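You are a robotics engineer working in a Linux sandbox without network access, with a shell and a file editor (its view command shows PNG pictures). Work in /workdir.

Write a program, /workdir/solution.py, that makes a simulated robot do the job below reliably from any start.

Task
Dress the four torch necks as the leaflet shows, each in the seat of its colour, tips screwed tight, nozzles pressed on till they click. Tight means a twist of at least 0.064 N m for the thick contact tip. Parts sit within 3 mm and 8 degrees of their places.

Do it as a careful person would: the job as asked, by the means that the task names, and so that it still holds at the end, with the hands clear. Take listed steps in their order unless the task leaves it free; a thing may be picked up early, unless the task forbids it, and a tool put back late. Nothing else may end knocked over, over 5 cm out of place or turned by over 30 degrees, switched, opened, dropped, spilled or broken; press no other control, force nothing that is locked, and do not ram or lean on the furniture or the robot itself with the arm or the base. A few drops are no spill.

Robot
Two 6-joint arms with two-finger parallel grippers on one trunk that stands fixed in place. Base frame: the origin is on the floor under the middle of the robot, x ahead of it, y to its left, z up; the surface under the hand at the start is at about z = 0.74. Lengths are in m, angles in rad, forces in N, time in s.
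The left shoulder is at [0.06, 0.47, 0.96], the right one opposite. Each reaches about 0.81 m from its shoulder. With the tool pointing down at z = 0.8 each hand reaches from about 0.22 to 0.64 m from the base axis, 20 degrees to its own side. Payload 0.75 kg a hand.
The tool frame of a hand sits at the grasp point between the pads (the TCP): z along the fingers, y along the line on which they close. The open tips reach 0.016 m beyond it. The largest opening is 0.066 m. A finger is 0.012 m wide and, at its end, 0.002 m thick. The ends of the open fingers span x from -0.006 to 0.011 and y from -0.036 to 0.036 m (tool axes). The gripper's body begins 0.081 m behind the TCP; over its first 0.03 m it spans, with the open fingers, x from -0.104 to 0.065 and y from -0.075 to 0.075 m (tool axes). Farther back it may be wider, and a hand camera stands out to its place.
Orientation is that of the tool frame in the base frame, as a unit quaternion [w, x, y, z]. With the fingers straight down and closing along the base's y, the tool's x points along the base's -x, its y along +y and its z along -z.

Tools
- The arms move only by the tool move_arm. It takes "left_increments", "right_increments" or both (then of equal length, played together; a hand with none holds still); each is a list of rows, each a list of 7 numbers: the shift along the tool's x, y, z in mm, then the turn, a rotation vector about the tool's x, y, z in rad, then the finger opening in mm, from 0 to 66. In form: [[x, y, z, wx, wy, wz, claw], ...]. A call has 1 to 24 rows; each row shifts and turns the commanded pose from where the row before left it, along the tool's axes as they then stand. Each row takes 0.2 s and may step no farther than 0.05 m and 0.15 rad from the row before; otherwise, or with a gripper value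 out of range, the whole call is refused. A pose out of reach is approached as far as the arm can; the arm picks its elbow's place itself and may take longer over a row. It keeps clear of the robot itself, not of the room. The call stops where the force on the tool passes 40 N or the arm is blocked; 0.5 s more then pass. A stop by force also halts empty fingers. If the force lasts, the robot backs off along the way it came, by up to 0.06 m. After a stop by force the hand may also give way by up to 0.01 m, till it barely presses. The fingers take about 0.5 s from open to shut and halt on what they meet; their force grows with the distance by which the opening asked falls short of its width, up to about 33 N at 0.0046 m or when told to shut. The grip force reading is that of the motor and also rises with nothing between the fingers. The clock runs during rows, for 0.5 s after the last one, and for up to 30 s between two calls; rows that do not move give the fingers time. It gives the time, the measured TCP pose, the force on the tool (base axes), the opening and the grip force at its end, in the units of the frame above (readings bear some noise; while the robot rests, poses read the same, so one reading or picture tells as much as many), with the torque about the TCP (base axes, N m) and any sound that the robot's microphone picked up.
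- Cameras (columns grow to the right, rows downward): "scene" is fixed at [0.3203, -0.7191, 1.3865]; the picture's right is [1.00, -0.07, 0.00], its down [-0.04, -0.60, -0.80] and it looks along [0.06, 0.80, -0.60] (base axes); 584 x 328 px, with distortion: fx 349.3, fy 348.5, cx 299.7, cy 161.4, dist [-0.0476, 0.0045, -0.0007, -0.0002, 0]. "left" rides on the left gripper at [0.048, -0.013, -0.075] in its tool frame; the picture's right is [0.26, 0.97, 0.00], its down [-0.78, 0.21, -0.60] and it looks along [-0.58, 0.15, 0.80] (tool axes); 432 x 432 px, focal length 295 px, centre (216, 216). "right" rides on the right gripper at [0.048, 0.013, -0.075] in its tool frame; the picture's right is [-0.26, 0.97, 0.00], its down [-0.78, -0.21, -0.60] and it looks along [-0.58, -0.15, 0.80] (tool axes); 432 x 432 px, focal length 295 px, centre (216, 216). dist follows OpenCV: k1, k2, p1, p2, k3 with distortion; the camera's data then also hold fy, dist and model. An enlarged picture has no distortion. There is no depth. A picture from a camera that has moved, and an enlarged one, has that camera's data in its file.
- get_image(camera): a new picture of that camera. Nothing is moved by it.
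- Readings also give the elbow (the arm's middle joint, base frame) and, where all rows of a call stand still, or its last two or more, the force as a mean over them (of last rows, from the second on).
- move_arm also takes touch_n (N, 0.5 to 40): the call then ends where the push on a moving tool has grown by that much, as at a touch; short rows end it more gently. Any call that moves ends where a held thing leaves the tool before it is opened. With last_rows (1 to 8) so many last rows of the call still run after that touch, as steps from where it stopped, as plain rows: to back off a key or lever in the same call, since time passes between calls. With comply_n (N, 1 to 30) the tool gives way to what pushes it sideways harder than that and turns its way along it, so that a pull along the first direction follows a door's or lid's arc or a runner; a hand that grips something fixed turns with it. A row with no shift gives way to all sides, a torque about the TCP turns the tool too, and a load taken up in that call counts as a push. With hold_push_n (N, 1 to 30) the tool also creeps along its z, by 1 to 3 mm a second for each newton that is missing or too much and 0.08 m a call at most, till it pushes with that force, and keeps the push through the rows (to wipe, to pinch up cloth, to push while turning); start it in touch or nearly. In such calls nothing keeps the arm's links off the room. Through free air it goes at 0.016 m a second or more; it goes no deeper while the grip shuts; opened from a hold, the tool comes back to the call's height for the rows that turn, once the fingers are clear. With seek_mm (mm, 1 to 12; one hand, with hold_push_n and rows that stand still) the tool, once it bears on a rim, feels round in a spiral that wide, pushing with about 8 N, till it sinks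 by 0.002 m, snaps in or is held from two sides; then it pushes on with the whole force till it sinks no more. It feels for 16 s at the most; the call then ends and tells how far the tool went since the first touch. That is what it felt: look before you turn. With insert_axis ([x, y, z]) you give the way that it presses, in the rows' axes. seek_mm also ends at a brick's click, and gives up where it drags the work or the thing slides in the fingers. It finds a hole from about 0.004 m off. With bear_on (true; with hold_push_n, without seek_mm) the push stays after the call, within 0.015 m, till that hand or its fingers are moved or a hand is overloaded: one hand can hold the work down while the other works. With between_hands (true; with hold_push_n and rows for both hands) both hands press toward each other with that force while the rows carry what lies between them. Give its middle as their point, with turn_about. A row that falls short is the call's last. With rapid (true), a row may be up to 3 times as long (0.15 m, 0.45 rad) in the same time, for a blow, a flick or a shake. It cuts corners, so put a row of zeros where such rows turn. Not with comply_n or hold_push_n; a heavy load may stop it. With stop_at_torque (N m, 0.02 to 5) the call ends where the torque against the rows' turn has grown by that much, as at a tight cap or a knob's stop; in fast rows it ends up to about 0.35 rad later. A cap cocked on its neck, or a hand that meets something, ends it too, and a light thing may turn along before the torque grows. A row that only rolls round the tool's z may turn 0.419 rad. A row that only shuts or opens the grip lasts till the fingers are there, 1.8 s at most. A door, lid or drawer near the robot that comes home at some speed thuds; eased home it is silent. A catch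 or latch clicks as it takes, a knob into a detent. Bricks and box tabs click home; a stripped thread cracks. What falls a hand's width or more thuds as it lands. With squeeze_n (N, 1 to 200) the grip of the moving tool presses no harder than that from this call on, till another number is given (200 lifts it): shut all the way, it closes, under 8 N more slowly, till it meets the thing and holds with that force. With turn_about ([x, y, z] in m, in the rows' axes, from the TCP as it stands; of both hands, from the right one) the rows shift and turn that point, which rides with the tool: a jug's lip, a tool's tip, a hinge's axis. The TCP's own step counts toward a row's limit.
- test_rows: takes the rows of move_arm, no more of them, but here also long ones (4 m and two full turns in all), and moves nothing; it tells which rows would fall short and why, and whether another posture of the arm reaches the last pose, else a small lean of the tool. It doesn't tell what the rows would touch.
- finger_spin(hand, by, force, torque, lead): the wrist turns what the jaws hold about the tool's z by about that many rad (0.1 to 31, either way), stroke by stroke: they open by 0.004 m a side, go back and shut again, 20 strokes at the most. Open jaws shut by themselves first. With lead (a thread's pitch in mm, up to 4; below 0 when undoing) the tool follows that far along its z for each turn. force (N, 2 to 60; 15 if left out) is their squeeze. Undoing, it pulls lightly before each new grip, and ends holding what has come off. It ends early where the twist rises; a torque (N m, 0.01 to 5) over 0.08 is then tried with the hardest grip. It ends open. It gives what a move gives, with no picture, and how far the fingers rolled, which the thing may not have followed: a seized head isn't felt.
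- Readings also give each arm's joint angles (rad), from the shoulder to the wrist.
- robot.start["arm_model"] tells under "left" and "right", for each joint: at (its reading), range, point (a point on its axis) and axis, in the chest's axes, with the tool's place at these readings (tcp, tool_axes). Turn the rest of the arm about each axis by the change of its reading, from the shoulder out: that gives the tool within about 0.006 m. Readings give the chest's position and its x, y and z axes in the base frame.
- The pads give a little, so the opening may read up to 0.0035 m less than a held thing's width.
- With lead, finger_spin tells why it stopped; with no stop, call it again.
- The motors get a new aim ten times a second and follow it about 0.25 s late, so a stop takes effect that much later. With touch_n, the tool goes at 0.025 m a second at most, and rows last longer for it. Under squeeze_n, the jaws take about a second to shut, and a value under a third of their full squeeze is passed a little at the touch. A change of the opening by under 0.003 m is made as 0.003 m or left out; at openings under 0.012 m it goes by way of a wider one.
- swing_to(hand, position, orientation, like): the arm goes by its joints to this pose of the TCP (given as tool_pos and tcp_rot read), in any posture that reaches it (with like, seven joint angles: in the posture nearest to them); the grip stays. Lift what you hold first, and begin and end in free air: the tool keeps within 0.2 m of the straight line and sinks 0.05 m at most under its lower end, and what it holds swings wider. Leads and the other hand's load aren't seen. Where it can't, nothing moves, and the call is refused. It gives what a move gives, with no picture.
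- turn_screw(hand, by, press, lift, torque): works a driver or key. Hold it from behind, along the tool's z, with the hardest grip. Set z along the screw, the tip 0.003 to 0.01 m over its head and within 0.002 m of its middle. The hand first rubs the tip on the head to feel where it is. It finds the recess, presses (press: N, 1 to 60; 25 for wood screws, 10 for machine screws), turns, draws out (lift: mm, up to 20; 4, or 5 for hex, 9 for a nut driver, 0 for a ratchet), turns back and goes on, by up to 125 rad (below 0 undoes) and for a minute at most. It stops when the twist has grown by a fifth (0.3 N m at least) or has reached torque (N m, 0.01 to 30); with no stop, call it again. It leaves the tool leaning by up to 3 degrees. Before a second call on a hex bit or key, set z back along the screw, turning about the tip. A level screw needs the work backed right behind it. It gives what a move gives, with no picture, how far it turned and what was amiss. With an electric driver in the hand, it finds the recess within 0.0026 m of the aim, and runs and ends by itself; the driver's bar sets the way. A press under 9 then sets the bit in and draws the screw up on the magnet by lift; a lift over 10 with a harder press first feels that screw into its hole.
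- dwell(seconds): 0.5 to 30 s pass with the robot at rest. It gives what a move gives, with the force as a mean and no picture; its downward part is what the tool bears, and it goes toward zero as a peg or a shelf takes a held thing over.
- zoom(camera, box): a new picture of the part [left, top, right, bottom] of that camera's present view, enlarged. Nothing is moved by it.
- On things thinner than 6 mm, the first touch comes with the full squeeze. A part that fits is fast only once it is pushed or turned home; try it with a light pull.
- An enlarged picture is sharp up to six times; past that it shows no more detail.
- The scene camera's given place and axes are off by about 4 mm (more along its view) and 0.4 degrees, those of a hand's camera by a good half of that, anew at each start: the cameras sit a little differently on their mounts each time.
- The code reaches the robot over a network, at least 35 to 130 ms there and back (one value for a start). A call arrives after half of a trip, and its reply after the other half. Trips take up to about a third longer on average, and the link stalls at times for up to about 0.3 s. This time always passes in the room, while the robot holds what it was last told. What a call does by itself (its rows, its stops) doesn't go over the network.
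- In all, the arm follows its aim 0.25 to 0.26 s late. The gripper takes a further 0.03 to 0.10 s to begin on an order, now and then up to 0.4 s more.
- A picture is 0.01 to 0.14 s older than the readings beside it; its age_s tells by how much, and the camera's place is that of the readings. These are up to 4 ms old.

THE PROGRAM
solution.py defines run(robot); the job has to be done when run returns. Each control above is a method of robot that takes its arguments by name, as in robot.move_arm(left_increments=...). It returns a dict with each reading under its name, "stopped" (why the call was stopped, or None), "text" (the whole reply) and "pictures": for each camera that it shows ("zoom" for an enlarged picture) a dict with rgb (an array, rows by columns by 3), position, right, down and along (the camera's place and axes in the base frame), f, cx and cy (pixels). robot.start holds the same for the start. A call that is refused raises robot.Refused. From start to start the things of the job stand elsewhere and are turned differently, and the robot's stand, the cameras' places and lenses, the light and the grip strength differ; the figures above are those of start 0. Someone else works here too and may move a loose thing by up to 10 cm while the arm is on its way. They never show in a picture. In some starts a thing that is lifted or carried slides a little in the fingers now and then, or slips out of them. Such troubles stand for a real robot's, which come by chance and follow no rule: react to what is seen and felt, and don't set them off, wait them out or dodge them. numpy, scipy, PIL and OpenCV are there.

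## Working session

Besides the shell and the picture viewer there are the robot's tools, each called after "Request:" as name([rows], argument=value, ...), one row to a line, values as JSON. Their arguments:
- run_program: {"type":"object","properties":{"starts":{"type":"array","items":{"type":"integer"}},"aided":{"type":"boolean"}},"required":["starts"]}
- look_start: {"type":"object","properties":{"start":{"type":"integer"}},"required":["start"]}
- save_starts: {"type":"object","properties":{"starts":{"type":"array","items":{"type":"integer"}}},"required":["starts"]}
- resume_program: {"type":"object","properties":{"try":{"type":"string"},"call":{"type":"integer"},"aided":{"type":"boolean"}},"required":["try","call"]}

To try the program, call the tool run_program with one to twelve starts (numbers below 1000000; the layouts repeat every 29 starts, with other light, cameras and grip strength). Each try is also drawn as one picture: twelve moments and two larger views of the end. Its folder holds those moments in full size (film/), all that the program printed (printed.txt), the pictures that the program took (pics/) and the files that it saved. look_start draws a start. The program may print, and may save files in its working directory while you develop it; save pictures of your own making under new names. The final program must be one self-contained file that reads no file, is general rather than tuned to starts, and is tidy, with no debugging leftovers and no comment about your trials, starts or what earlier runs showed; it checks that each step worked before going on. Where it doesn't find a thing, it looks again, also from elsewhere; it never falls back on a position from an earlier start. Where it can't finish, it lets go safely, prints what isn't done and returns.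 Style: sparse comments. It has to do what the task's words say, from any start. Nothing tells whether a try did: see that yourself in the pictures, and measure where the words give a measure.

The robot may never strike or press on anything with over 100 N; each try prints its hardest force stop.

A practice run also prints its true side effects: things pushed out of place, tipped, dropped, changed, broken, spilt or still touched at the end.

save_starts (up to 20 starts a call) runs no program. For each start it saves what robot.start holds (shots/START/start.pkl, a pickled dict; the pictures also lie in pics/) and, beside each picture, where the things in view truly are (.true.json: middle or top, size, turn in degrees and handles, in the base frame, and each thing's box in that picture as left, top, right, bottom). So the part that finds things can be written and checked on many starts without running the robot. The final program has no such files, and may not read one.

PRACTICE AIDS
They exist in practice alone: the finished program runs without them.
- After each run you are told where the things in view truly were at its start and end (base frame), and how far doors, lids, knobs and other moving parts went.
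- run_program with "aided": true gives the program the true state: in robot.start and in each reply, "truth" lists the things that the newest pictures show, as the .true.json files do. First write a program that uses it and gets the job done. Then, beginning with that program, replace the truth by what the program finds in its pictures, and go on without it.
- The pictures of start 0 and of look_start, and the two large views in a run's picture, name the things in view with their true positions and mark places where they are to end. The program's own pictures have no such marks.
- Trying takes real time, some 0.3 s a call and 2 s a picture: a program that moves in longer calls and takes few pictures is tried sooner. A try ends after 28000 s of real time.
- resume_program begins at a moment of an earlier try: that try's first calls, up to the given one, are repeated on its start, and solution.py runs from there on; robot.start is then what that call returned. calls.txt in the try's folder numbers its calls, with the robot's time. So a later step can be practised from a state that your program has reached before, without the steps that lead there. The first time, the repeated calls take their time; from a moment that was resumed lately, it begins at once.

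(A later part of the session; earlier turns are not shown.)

```bash
cd /workdir; cat lg.py ba.py cal2.py fing.py m.py
```

```text
import pickle,numpy as np,cv2,sys
from mont import mont
from rect import proj
np.set_printoptions(precision=4,suppress=True,linewidth=160)
def load(run):
    st,log=pickle.load(open(f'/workdir/runs/{run}/log.pkl','rb')); return st,log
def plane(p,O,U,V,ur,vr,res,tick=0.01):
    us=np.arange(ur[0],ur[1],res*np.sign(ur[1]-ur[0])); vs=np.arange(vr[0],vr[1],res*np.sign(vr[1]-vr[0]))
    X=np.array(O)+us[None,:,None]*np.array(U)+vs[:,None,None]*np.array(V)
    u,v=proj(p,X)
    im=cv2.remap(p['rgb'][...,::-1].copy(),(u-.5).astype('f4'),(v-.5).astype('f4'),cv2.INTER_CUBIC)
    for t in np.arange(np.ceil(min(ur)/tick),max(ur)/tick)*tick:
        k=int(round(abs(t-ur[0])/res)); cv2.line(im,(k,0),(k,8),(0,255,255)); cv2.putText(im,'%d'%round(t*1000),(k-10,20),0,0.33,(0,255,255))
    for t in np.arange(np.ceil(min(vr)/tick),max(vr)/tick)*tick:
        k=int(round(abs(t-vr[0])/res)); cv2.line(im,(0,k),(8,k),(0,255,255)); cv2.putText(im,'%d'%round(t*1000),(9,k+3),0,0.33,(0,255,255))
    return im
from lg import *
from lib import *
import time
G0=dict(zt=0.772,xs=0.525,ys=0.020,pitch=0.072,seat=0.0085,xl=0.4995,lx=0.0075,ly=0.020,bord=0.0014,rx0=0.49,rx1=0.56,ry0=-0.124,ry1=0.164,
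 bx=0.410,by=0.02,bz=0.752,bhx=0.014,bhy=0.095,hp=0.046,hr=0.0042,hx0=0.32,hx1=0.61,hy=0.025,hz=0.763)
def model(G,eye):
    E=[]
    for i in range(4):
        y=G['ys']+(1.5-i)*G['pitch']
        E.append(rect_edge((G['xl'],y,G['zt']),G['lx'],G['ly'],DARK,3,7))
        E.append(rect_edge((G['xl'],y,G['zt']),G['lx']-G['bord'],G['ly']-G['bord'],COLOURED if i else BRIGHT,3,7))
        E.append(rect_edge((G['xs'],y,G['zt']),G['seat'],G['seat'],DARK,4,4))
        E.append(circle_edge(np.array((G['bx'],G['by']+(1.5-i)*G['hp'],G['bz'])),G['hr'],DARK,10))
    E.append(box_outline((G['bx']-G['bhx'],G['by']-G['bhy'],0.74),(G['bx']+G['bhx'],G['by']+G['bhy'],G['bz']),eye,COLOURED,(6,24,3)))
    E.append(box_outline((G['hx0'],0.265-G['hy'],0.74),(G['hx1'],0.265+G['hy'],G['hz']),eye,DARK,(24,6,3),False))
    E.append(rect_edge(((G['rx0']+G['rx1'])/2,(G['ry0']+G['ry1'])/2,G['zt']),(G['rx1']-G['rx0'])/2,(G['ry1']-G['ry0'])/2,ANY,8,20))
    for x in (0.36,0.43,0.57):
        e=unit(np.cross(EZ,np.array([x,0.265,0])-eye)); dd=max(0.013,np.hypot(x-eye[0],0.265-eye[1])); tw=unit([eye[0]-x,eye[1]-0.265,0]); r=0.012
        for s in (-1,1):
            o=s*e*np.sqrt(1-(r/dd)**2)+tw*r/dd
            E.append(line_edge(np.array([x,0.265,0.778])+o*r,np.array([x,0.265,0.81])+o*r,o,COLOURED,6))
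    return np.vstack(E)
def visible(G,E,eye):
    X=E[:,:3]
    hid=behind_box(X,eye,(G['rx0'],G['ry0'],0.74),(G['rx1'],G['ry1'],G['zt']))
    for x in (0.36,0.43,0.5,0.57):
        hid|=behind_post(X,eye,(x,0.265),0.015,0.76,0.88)&(np.hypot(X[:,0]-x,X[:,1]-0.265)>0.013)
    return ~hid
def block(v,h):
    P=[np.array([(0,117),(125,113),(124,150),(0,380)]),np.array([(319,164),(302,193),(352,432),(432,432),(432,220)])]
    for p in P:
        if h=='right': p=np.column_stack([434-p[:,0],p[:,1]+3])
        cv2.fillPoly(v.blocked,[p.astype(np.int32)],1)
    v.blocked=cv2.dilate(v.blocked,np.ones((7,7),np.uint8))
def coarse(v,G):
    r,g,b=np.moveaxis(v.rgb,-1,0); m=v.rgb.max(-1)+10
    maps=[(np.minimum(r,g)-b)/m>0.4,(b-r)/m>0.25,((r-g)/m>0.4)&((g-b)/m<0.12),((g-r)/m>0.25)&((g-b)/m>0.15)]
    pts=[np.array([(G['bx']+x,G['by']+y,G['bz']) for x in(-.01,.01) for y in np.linspace(-.09,.09,14)])]
    for i in (1,2,3): pts.append(np.array([(G['xl']+x,G['ys']+(1.5-i)*0.07+y,G['zt']) for x in(-.003,.003) for y in (-.014,-.005,.005,.014)]))
    D=[np.minimum(cv2.distanceTransform((~(k)).astype(np.uint8),cv2.DIST_L2,3),12) for k in maps]
    for d in D: d[v.blocked>0]=7
    best=None;x0=np.zeros(3)
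    for span,n in ((0.14,15),(0.02,9)):
        g=np.linspace(-span,span,n); W=x0+np.stack(np.meshgrid(g,g,g),-1).reshape(-1,3)
        Rs=Rotation.from_rotvec(W).as_matrix(); cost=0
        for X,d in zip(pts,D):
            P=np.einsum('nj,kji->kni',(X-v.T[:3,3])@v.T[:3,:3],Rs)
            uv=P[...,:2]/np.maximum(P[...,2:],1e-3)*v.f+v.c
            c=v.sample(d,uv); c=np.where(v.free(uv),c,7); cost=cost+c.sum(1)
        cost=cost+(W**2).sum(1)*1000
        x0=W[cost.argmin()]
    v.T=v.T@pose(rot(x0))
def fit(v,G,reaches=(10,6,4,2,2)):
    for reach in reaches:
        E=model(G,v.T[:3,3]); vis=np.flatnonzero(visible(G,E,v.T[:3,3]))
        i,uv,n=v.find_edges(E[vis],reach); X=E[vis][i,:3]
        x,r,H=solve(lambda x:((v.project(X,nudged(v.T,x))-uv)*n).sum(1),np.zeros(6),[.02]*3+[.2]*3,0,max(0.5,reach/3))
        v.T=nudged(v.T,x)
    v.m=(vis[i],uv,n,v.T[:3,3].copy()); v.r=r; v.H=H
    return r
def draw(v,E,s=2,col=(0,255,255)):
    im=cv2.resize(np.clip(v.rgb[...,::-1],0,255).astype(np.uint8),None,fx=s,fy=s,interpolation=cv2.INTER_CUBIC)
    for p in v.project(E[:,:3]):
        if abs(p).max()<2000: cv2.circle(im,(int((p[0]*s-.5)*16),int((p[1]*s-.5)*16)),16,col,-1,cv2.LINE_AA,4)
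    return im
def views(run):
    st,log=load(run); off=np.array([t['centre'] for t in st['truth'] if t['name'].startswith('red')][0])-[.57,.265,.811]
    V=[]
    for n,k,r,l in log:
        if n=='get_image' and k['camera']!='scene':
            h=k['camera']; v=View(r['pictures'][h]); v.T=shifted(v.given,-off); v.off=off; v.hand=h; v.l=l; v.run=run; block(v,h); V.append(v)
    return V
if __name__=='__main__':
    V=views('007_start0')+views('007_start2')+views('007_start9'); G=dict(G0); t=time.time()
    for v in V: coarse(v,G); fit(v,G)
    print(time.time()-t)
    K=list(G)
    for it in range(5):
        good=[v for v in V if (np.abs(v.r)<1.0).sum()>110 and np.mean(np.abs(v.r)<1.0)>0.45]
        H=np.eye(len(K))/0.01**2; gr=np.zeros(len(K))
        for v in good:
            i,uv,n,eye=v.m
            def res(G,x):
                E=model(G,eye); return ((v.project(E[i,:3],nudged(v.T,x))-uv)*n).sum(1)
            try:
                r=res(G,np.zeros(6))
                Jg=np.column_stack([(res({**G,k:G[k]+1e-6},np.zeros(6))-r)/1e-6 for k in K]); Jp=np.column_stack([(res(G,1e-6*e)-r)/1e-6 for e in np.eye(6)])
            except Exception as e: continue
            sc=max(0.5,2-it*0.4); w=1/(1+(r/sc)**2)**2
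            A=Jp.T@(Jp*w[:,None]); B=Jg.T@(Jp*w[:,None]); S=B@np.linalg.inv(A)
            H+=Jg.T@(Jg*w[:,None])-S@B.T; gr+=Jg.T@(w*r)-S@(Jp.T@(w*r))
        dg=-np.linalg.solve(H,gr)
        for k,x in zip(K,dg): G[k]+=x
        for v in V: fit(v,G,(6,3,2) if it<4 else (3,2))
        print(it,len(good),np.median([np.median(np.abs(v.r)) for v in good]))
    print({k:round(float(x)*1000,2) for k,x in G.items()})
    pickle.dump((G,[(v.run,v.hand,v.T,v.given,v.off,v.l,v.r,v.H) for v in V]),open('ba.pkl','wb'))
    cv2.imwrite('v/a.png',mont([draw(v,model(G,v.T[:3,3]),1.5) for v in V[15::60]],2))
from lg import *
from lib import *
G,D=pickle.load(open('ba.pkl','rb'))
def data(run,h):
    out=[]
    for r,hh,T,given,off,l,res,H in D:
        if r!=run or hh!=h: continue
        if np.mean(np.abs(res)<0.7)<0.6: continue
        Tr=pose(Rotation.from_quat(l[h+'_tcp_rot'],scalar_first=True).as_matrix(),l[h+'_tool_pos'])
        q=ik(h,Tr,np.delete(l[h+'_joint angles'],2)*SIGN[h],0)
        out.append((q,Tr,inv(Tr)@given,shifted(T,off),H,l))
    M=out[0][2]; M=nudged(M,np.mean([np.r_[o[2][:3,3]-M[:3,3],rotvec(o[2][:3,:3]@M[:3,:3].T)] for o in out],0))
    return out,M
def grav(h,q):
    c=chain(h,q); ax=[c[0][0][:,2],c[1][0][:,1],c[2][0][:,1],c[3][0][:,2],c[4][0][:,1],c[5][0][:,2]]
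    ms=[(1,0.8,c[1][1]+c[1][0]@[0.02,0,0.2]),(2,0.75,c[2][1]+c[2][0]@[0,0,0.17]),(5,0.75,c[5][1]+c[5][0]@[-0.008,0,0.09])]
    return np.array([sum(m*9.81*np.cross(p-c[j][1],-EZ)@ax[j] for k,m,p in ms if k>=j) for j in range(6)])
BL={'dq':6,'tool':6,'base':6,'sag':6,'gain':6,'sin':12,'back':6,'gsign':6}
SG={'dq':[.05]*6,'tool':[.005]*3+[.05]*3,'base':[.005]*3+[.02]*3,'sag':[.003,.003,.003,.02,.02,.02],'gain':[.01]*6,'sin':[.01]*12,'back':[.005]*6,'gsign':[.005]*6}
def run(runn,h,use,show=False):
    O,M=data(runn,h); qs=np.array([o[0] for o in O]); tau=np.array([grav(h,q) for q in qs]); dirs=np.sign(np.diff(qs,axis=0,prepend=qs[:1]))
    def un(x):
        P={k:np.zeros(n) for k,n in BL.items()};i=0
        for k in use: P[k]=x[i:i+BL[k]];i+=BL[k]
        return P
    def errs(x):
        P=un(x);out=[]
        for o,q,t,dr in zip(O,qs,tau,dirs):
            T=fk(h,q+P['dq']+P['sag']*t+P['gain']*q+P['sin'][:6]*np.sin(q)+P['sin'][6:]*np.cos(q)+P['back']*dr+P['gsign']*np.tanh(t/0.05))
            B=pose(rot(P['base'][3:]),SHOULDER[h]+P['base'][:3])@pose(p=-SHOULDER[h])
            T=B@T@nudged(np.eye(4),P['tool'])@M
            out.append(np.r_[T[:3,3]-o[3][:3,3],rotvec(T[:3,:3]@o[3][:3,:3].T)])
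        return np.array(out)
    Ls=[np.linalg.cholesky(np.linalg.inv(np.linalg.inv(o[4]+1e-6*np.eye(6))+np.diag([.0003**2]*3+[.001**2]*3))).T for o in O]
    sg=np.concatenate([SG[k] for k in use])
    f=lambda x:np.r_[np.concatenate([L@e for L,e in zip(Ls,errs(x))]),x/sg]
    x=np.zeros(len(sg))
    for i in range(3):
        r=f(x);J=np.column_stack([(f(x+1e-6*e)-r)/1e-6 for e in np.eye(len(x))]);x=x-np.linalg.lstsq(J,r,rcond=None)[0]
    e=errs(x)
    if show: print({k:(v*1000).round(1).tolist() for k,v in un(x).items() if k in use})
    return '%.2fmm %.2fdeg chi %.1f'%(np.sqrt((e[:,:3]**2).sum(1).mean())*1000,np.degrees(np.sqrt((e[:,3:]**2).sum(1).mean())),np.mean(f(x)**2))
if __name__=='__main__':
  for use in (['dq'],['tool'],['dq','tool'],['dq','tool','base'],['dq','tool','base','sag'],['dq','tool','base','sag','gain'],['dq','tool','base','sag','sin'],['dq','tool','base','sag','back'],['dq','tool','base','sag','gsign']):
    print(use,'\n   ',[run(r,h,use) for r in ('007_start0','007_start2','007_start9') for h in HANDS])
from lg import *
from lib import *
from ba import draw
F0=dict(zt=.0145,xa=.0105,xb=.001,y0=.0003,xc=-.011,yc=.006,ox=.0105,oy=.002,px=.018,py=.018,wx=.006,wz=-.007,wy=.002,vx=-.003,vy=.006)
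def fm(F,op):
    E=[]
    for s in (-1,1):
        P=lambda x,y,z:np.array([x,s*(op/2+y),z])
        E.append(line_edge(P(F['xa'],F['y0'],F['zt']),P(F['xb'],F['y0'],F['zt']),(0,-s,1),DARK,8))
        E.append(line_edge(P(F['xb'],F['y0'],F['zt']),P(F['xc'],F['yc'],-0.04),(-1,-s,0),DARK,24))
        E.append(line_edge(P(F['ox'],F['oy'],0.014),P(F['px'],F['py'],-0.02),(1,s*.3,0.5),DARK,18))
    return np.vstack(E)
def mk(pic,l,h):
    T=pose(Rotation.from_quat(l[h+'_tcp_rot'],scalar_first=True).as_matrix(),l[h+'_tool_pos'])
    v=View(pic); v.T=inv(T)@v.given; v.op=l[h+'_opening']; return v
if __name__=='__main__':
  cams=[]
  for s in range(20):
    st=pickle.load(open(f'shots/{s}/start.pkl','rb'))
    for h in HANDS:
        V=[mk(st['pictures'][h],st,h)]
        if s in(0,2):
            _,log=load('008_start%d'%s)
            V+=[mk(r['pictures'][h],l,h) for n,k,r,l in log if n=='get_image' and k['camera']==h and l[h+'_opening']>0.03]
        cams.append([h,s,V,V[0].T.copy(),np.zeros(6)])
  F=dict(F0);K=[k for k in F if k[0] not in 'wv']; sg=np.array([.0015]*3+[.003]*3)
  for it,reach in enumerate((14,12,8,6,4,3,2,2)):
    H=np.eye(len(K))/0.01**2;gr=np.zeros(len(K));allr=[]
    for c in cams:
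        M=[(v,*v.find_edges(fm(F,v.op),reach,nudged(c[3],c[4]))) for v in c[2]]
        res=lambda F,x:np.concatenate([((v.project(fm(F,v.op)[i,:3],nudged(c[3],x))-uv)*n).sum(1) for v,i,uv,n in M])
        sc=max(.5,reach/3)
        c[4],r,_=solve(lambda x:res(F,x),c[4],sg,0,sc,2); allr.append(np.median(abs(r)))
        Jg=np.column_stack([(res({**F,k:F[k]+1e-6},c[4])-r)/1e-6 for k in K]);Jp=np.column_stack([(res(F,c[4]+1e-6*e)-r)/1e-6 for e in np.eye(6)])
        w=1/(1+(r/sc)**2)**2/sc**2
        A=Jp.T@(Jp*w[:,None])+np.diag(sg**-2);B=Jg.T@(Jp*w[:,None]);S=B@np.linalg.inv(A)
        H+=Jg.T@(Jg*w[:,None])-S@B.T;gr+=Jg.T@(w*r)-S@(Jp.T@(w*r)+c[4]/sg**2)
    for k,x in zip(K,-np.linalg.solve(H,gr)):F[k]+=x
    print(it,np.median(allr),np.max(allr))
  print({k:round(float(F[k])*1000,2) for k in K})
  for h in HANDS:
    X=np.array([c[4] for c in cams if c[0]==h]);print(h,X.mean(0)*1000,X.std(0)*1000)
    X=np.array([nudged(c[3],c[4])[:3,3] for c in cams if c[0]==h]);print(' true pos',X.mean(0)*1000,X.std(0)*1000)
    X=np.array([c[3][:3,3] for c in cams if c[0]==h]);print(' given pos',X.mean(0)*1000,X.std(0)*1000)
  for c in cams:
    if c[1] in (0,2,9): print(c[0],c[1],c[4]*1000)
  ims=[]
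  for c,k in ((cams[0],0),(cams[0],4),(cams[5],0),(cams[5],4)):
    v=c[2][k];v.T=nudged(c[3],c[4]);ims.append(draw(v,fm(F,v.op),1))
  cv2.imwrite('v/a.png',mont(ims,4))
import sys,cv2,glob,os
from mont import mont
out=sys.argv[1];cols=int(sys.argv[2])
ims=[]
for f in sys.argv[3:]:
    im=cv2.imread(f); cv2.putText(im,os.path.basename(f)[:-4],(3,14),0,0.5,(0,255,255),1); ims.append(im)
cv2.imwrite(out,mont(ims,cols))
```

```bash
cd /workdir; ls start0/pics shots/0 shots/0/pics runs/005_start0 runs/005_start0/pics | head -120; cat shots/0/pics/*scene.true.json | head -80; cat e4.py e5.py
```

```text
runs/005_start0:
calls.txt
film
film.png
log.pkl
pics
printed.txt
solution.py

runs/005_start0/pics:
000_left.json
000_left.png
000_right.json
000_right.png
000_scene.json
000_scene.png
005_left.json
005_left.png
006_zoom.json
006_zoom.png
007_zoom.json
007_zoom.png
008_zoom.json
008_zoom.png
009_zoom.json
009_zoom.png
011_left.json
011_left.png
012_zoom.json
012_zoom.png
013_zoom.json
013_zoom.png
014_zoom.json
014_zoom.png
015_zoom.json
015_zoom.png
018_left.json
018_left.png
020_zoom.json
020_zoom.png
021_zoom.json
021_zoom.png
022_zoom.json
022_zoom.png
023_zoom.json
023_zoom.png
024_zoom.json
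024_zoom.png
025_zoom.json
025_zoom.png
026_zoom.json
026_zoom.png
027_zoom.json
027_zoom.png
028_zoom.json
028_zoom.png
030_right.json
030_right.png
031_zoom.json
031_zoom.png
032_zoom.json
032_zoom.png
033_zoom.json
033_zoom.png
034_zoom.json
034_zoom.png
036_right.json
036_right.png
037_zoom.json
037_zoom.png
038_zoom.json
038_zoom.png
039_zoom.json
039_zoom.png
040_zoom.json
040_zoom.png
043_right.json
043_right.png
044_zoom.json
044_zoom.png
045_zoom.json
045_zoom.png
046_zoom.json
046_zoom.png
047_zoom.json
047_zoom.png

shots/0:
pics
start.pkl

shots/0/pics:
000_left.json
000_left.png
000_left.true.json
000_right.json
000_right.png
000_right.true.json
000_scene.json
000_scene.png
000_scene.true.json

start0/pics:
000_left.json
000_left.png
000_right.json
000_right.png
000_scene.json
000_scene.png
{"time_s": 0.0, "things": [{"name": "white torch neck", "centre": [0.5, 0.265, 0.811], "size": [0.028, 0.028, 0.134], "yaw": -70.0, "tilt": 0, "foot_top_z": [0.744, 0.878], "box": [329, 100, 339, 134]}, {"name": "insulator ring", "centre": [0.629, 0.141, 0.745], "size": [0.03, 0.03, 0.01], "yaw": 88.0, "tilt": 0, "foot_top_z": [0.74, 0.75], "box": [374, 153, 384, 161]}, {"name": "gas diffuser", "centre": [0.594, -0.113, 0.749], "size": [0.02, 0.02, 0.019], "yaw": -132.0, "tilt": 0, "foot_top_z": [0.74, 0.759], "box": [386, 209, 395, 219]}, {"name": "blue torch neck", "centre": [0.36, 0.265, 0.811], "size": [0.028, 0.028, 0.134], "yaw": -125.0, "tilt": 0, "foot_top_z": [0.744, 0.878], "box": [287, 102, 295, 135]}, {"name": "insulator ring", "centre": [0.316, -0.09, 0.745], "size": [0.03, 0.03, 0.01], "yaw": -31.0, "tilt": 0, "foot_top_z": [0.74, 0.75], "box": [275, 208, 288, 219]}, {"name": "gas diffuser", "centre": [0.351, 0.038, 0.749], "size": [0.02, 0.02, 0.019], "yaw":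 -39.0, "tilt": 0, "foot_top_z": [0.74, 0.759], "box": [288, 175, 296, 185]}, {"name": "red torch neck", "centre": [0.57, 0.265, 0.811], "size": [0.028, 0.028, 0.134], "yaw": -30.0, "tilt": 0, "foot_top_z": [0.744, 0.878], "box": [349, 100, 360, 133]}, {"name": "insulator ring", "centre": [0.355, -0.016, 0.745], "size": [0.03, 0.03, 0.01], "yaw": -119.0, "tilt": 0, "foot_top_z": [0.74, 0.75], "box": [289, 189, 301, 199]}, {"name": "gas diffuser", "centre": [0.455, 0.087, 0.749], "size": [0.02, 0.02, 0.019], "yaw": -87.0, "tilt": 0, "foot_top_z": [0.74, 0.759], "box": [323, 163, 330, 173]}, {"name": "green torch neck", "centre": [0.43, 0.265, 0.811], "size": [0.028, 0.028, 0.134], "yaw": -90.0, "tilt": 0, "foot_top_z": [0.744, 0.878], "box": [308, 101, 317, 134]}, {"name": "insulator ring", "centre": [0.408, 0.147, 0.745], "size": [0.03, 0.03, 0.01], "yaw": -70.0, "tilt": 0, "foot_top_z": [0.74, 0.75], "box": [304, 154, 314, 162]}, {"name": "gas diffuser", "centre": [0.643, -0.193, 0.749], "size": [0.02, 0.02, 0.019], "yaw": 53.0, "tilt": 0, "foot_top_z": [0.74, 0.759], "box": [414, 231, 425, 242]}, {"name": "thick contact tip", "centre": [0.647, -0.102, 0.746], "size": [0.012, 0.012, 0.034], "yaw": -142.0, "tilt": 90, "foot_top_z": [0.74, 0.752], "box": [404, 206, 414, 215]}, {"name": "wide gas nozzle", "centre": [0.537, -0.258, 0.754], "size": [0.028, 0.028, 0.067], "yaw": -117.0, "tilt": 90, "foot_top_z": [0.74, 0.768], "box": [374, 247, 391, 277]}, {"name": "thick contact tip", "centre": [0.291, -0.023, 0.746], "size": [0.012, 0.012, 0.034], "yaw": -13.0, "tilt": 90, "foot_top_z": [0.74, 0.752], "box": [265, 193, 278, 199]}, {"name": "wide gas nozzle", "centre": [0.338, -0.29, 0.754], "size": [0.028, 0.028, 0.067], "yaw": 27.0, "tilt": 90, "foot_top_z": [0.74, 0.768],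 "box": [278, 266, 312, 291]}]}def run(robot):
    d=Dev(robot); t0=time.time()
    tr={t['name']:np.array(t['centre']) for t in robot.start['truth']}
    off=tr['red torch neck']-[0.57,0.265,0.811]
    rng=np.random.default_rng(1)
    park={h:pose(aim(0,0),[0.3,0.5 if h=='left' else -0.5,1.05]) for h in HANDS}
    for h in HANDS: d.goto(h,park[h])
    sc=d.call('get_image',camera='scene')['pictures']['scene']
    def zs(X,half=24):
        v=np.array(X)-sc['position']; z=v@sc['along']; u=v@sc['right']/z*sc['f']+sc['cx']; w=v@sc['down']/z*sc['f']+sc['cy']
        try: d.call('zoom',camera='scene',box=[u-half*1.78,w-half,u+half*1.78,w+half])
        except robot.Refused as e: print(e)
    for X in ([0.36,0.265,0.81],[0.57,0.265,0.81],[0.52,0.1,0.77],[0.52,-0.06,0.77],[0.4,0.0,0.75]): zs(off+X,28)
    for h in HANDS:
        cam=pose(np.eye(3),[0.048,0,-0.075]); n=0; Ts=[]
        while len(Ts)<40:
            tgt=off+[rng.uniform(0.42,0.52),rng.uniform(-0.05,0.1),0.77]
            p=off+[rng.uniform(0.3,0.58),rng.uniform(-0.2,0.2),rng.uniform(0.86,1.02)]
            v=p-SHOULDER[h]; az=np.arctan2(v[1],v[0])
            R=aim(az+rng.uniform(-1,1),rng.uniform(-0.2,1.2),0)
            R=R@rz(rng.uniform(-3,3) if rng.random()<0.6 else 0)
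            T=pose(R,p); q=ik(h,T,np.array([az,0.3,1.4,0,1.3,0]),0.01)
            if q is None or q[4]<0.15 or abs(q[3])>1.6 or abs(q[5])>2.7: continue
            c=apply(T,[0.048,0,-0.075]); al=R@[-0.58,0.15*(1 if h=='left' else -1),0.8]; dn=R@[-0.78,0,-0.6]
            u=unit(tgt-c)
            if u@al<0.9 or u@dn>0.15: continue
            B=apply(T,[[x,y,z] for x in(-0.11,0.07) for y in (-0.08,0.08) for z in (-0.07,-0.14)])-off
            if B[:,2].min()<0.91 or B[:,0].max()>0.66: continue
            if p[1]-off[1]>0.15 and p[2]<0.93: continue
            Ts.append((q,T))
        Ts.sort(key=lambda a:a[0][5])
        for q,T in Ts:
            d.goto(h,pose(d.cmd[h][:3,:3],d.cmd[h][:3,3]),extra=0) if False else None
            q0=ik(h,d.cmd[h],d.q(h),0); 
            low=min(fk(h,q0+(q-q0)*s)[2,3] for s in np.linspace(0,1,10))
            if low<0.85: continue
            d.goto(h,T,extra=2)
            d.call('get_image',camera=h)
        d.goto(h,pose(aim(0,0),[0.35,0.2 if h=='left' else -0.2,1.05]))
        if h=='right':
            for r in (0,1.57):
                d.goto(h,pose(aim(0,0,r),[0.35,-0.2,0.92])); zs([0.35,-0.2,1.0],70); zs([0.35,-0.2,0.95],28)
        d.goto(h,park[h])
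    d.save()
    print('real',time.time()-t0)
def run(robot):
    d=Dev(robot); t0=time.time()
    out=[]
    for h in HANDS:
        s=1 if h=='left' else -1
        d.goto(h,pose(aim(0,1.0,0),[0.5,0.55*s,1.12]))
        for c in (66,55,44,33,22,12,6,0):
            d.rows(h,[d.cmd[h]]*4,claw=c); d.call('get_image',camera=h); d.call('zoom',camera=h,box=[108,90,324,306])
        d.rows(h,[d.cmd[h]]*2,claw=66)
    h='left'; T=pose(aim(-0.7,0.7),[0.52,0.05,0.95])
    d.goto(h,shifted(T,EZ*0.03),extra=3); d.goto(h,T,extra=3,step=0.005)
    q0=ik(h,T,d.q(h)); c=q0.copy()
    for j in range(6):
        rec=[]
        for k in range(26):
            c[j]+=np.radians(0.05)*(1 if j!=2 else -1)
            d.rows(h,[fk(h,c)])
            rec.append((c-q0,ik(h,d.read(h),c,0)-q0,d.q(h)-q0,d.read(h)[:3,3]))
        out.append(rec)
    pickle.dump(out,open('id.pkl','wb')); d.save()
    print('real',time.time()-t0)
```

View /workdir/start0/pics/000_scene.png

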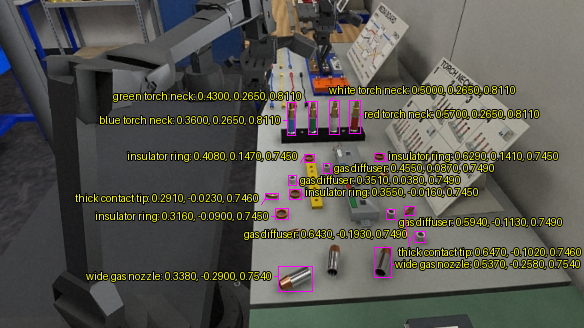

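```bash
cd /workdir; P=runs/005_start0/pics; python m.py v/a.png 4 $P/005_left.png $P/006_zoom.png $P/007_zoom.png $P/008_zoom.png $P/009_zoom.png $P/011_left.png $P/012_zoom.png $P/013_zoom.png $P/014_zoom.png $P/015_zoom.png $P/018_left.png $P/020_zoom.png; python m.py v/b.png 4 $P/030_right.png $P/031_zoom.png $P/032_zoom.png $P/033_zoom.png $P/036_right.png $P/037_zoom.png $P/038_zoom.png $P/039_zoom.png $P/043_right.png $P/044_zoom.png $P/045_zoom.png $P/046_zoom.png; cat mont.py; cat e2.py
```

```text
import pickle,sys,numpy as np,cv2
def mont(ims,cols):
    h=max(i.shape[0] for i in ims);w=max(i.shape[1] for i in ims)
    rows=(len(ims)+cols-1)//cols
    o=np.zeros((rows*h,cols*w,3),np.uint8)
    for k,i in enumerate(ims): o[k//cols*h:k//cols*h+i.shape[0],k%cols*w:k%cols*w+i.shape[1]]=i
    return o
if __name__=='__main__':
    for g in range(2):
        ims=[]
        for s in range(g*10,g*10+10):
            d=pickle.load(open(f'shots/{s}/start.pkl','rb'))
            im=d['pictures']['scene']['rgb'][...,::-1].copy()
            cv2.putText(im,str(s),(5,20),0,0.7,(0,255,255),2)
            ims.append(im)
            print(s,d['pictures']['scene']['position'],d['left_tool_pos'],d['right_tool_pos'],d['chest position'],d['pictures']['scene']['rgb'].shape,d['pictures']['left']['f'],d['pictures']['left']['rgb'].shape, d['pictures']['left'].get('dist'))
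        cv2.imwrite(f'v/scenes{g}.png',mont(ims,3))
def run(robot):
    d=Dev(robot); t0=time.time()
    h='left'
    def tiles(h,n=2,box=(0,0,432,432)):
        d.call('get_image',camera=h)
        x0,y0,x1,y1=box
        for j in range(n):
            for i in range(n):
                d.call('zoom',camera=h,box=[x0+(x1-x0)*i/n,y0+(y1-y0)*j/n,x0+(x1-x0)*(i+1)/n,y0+(y1-y0)*(j+1)/n])
    d.goto('right',pose(aim(0,0),[0.3,-0.4,1.0]))
    d.goto(h,pose(aim(-0.3,0.1),[0.40,0.15,1.0]))
    d.goto(h,pose(aim(0,-0.3),[0.36,0.1,0.88])); 
    tiles(h)
    d.goto(h,pose(aim(0,0.0),[0.45,0.1,0.85])); 
    tiles(h)
    d.goto(h,pose(aim(0,0.5),[0.55,0.15,0.98])); 
    d.goto(h,pose(aim(-0.3,0.7),[0.60,0.15,0.98])); 
    tiles(h,3)
    h='right'
    d.goto(h,pose(aim(0,0),[0.33,-0.29,0.85])); 
    tiles(h)
    d.goto(h,pose(aim(0,0),[0.33,-0.12,0.82])); 
    tiles(h)
    d.rows(h,[d.cmd[h]]*4,claw=0)
    tiles(h)
    print('real',time.time()-t0)
    d.save()
```

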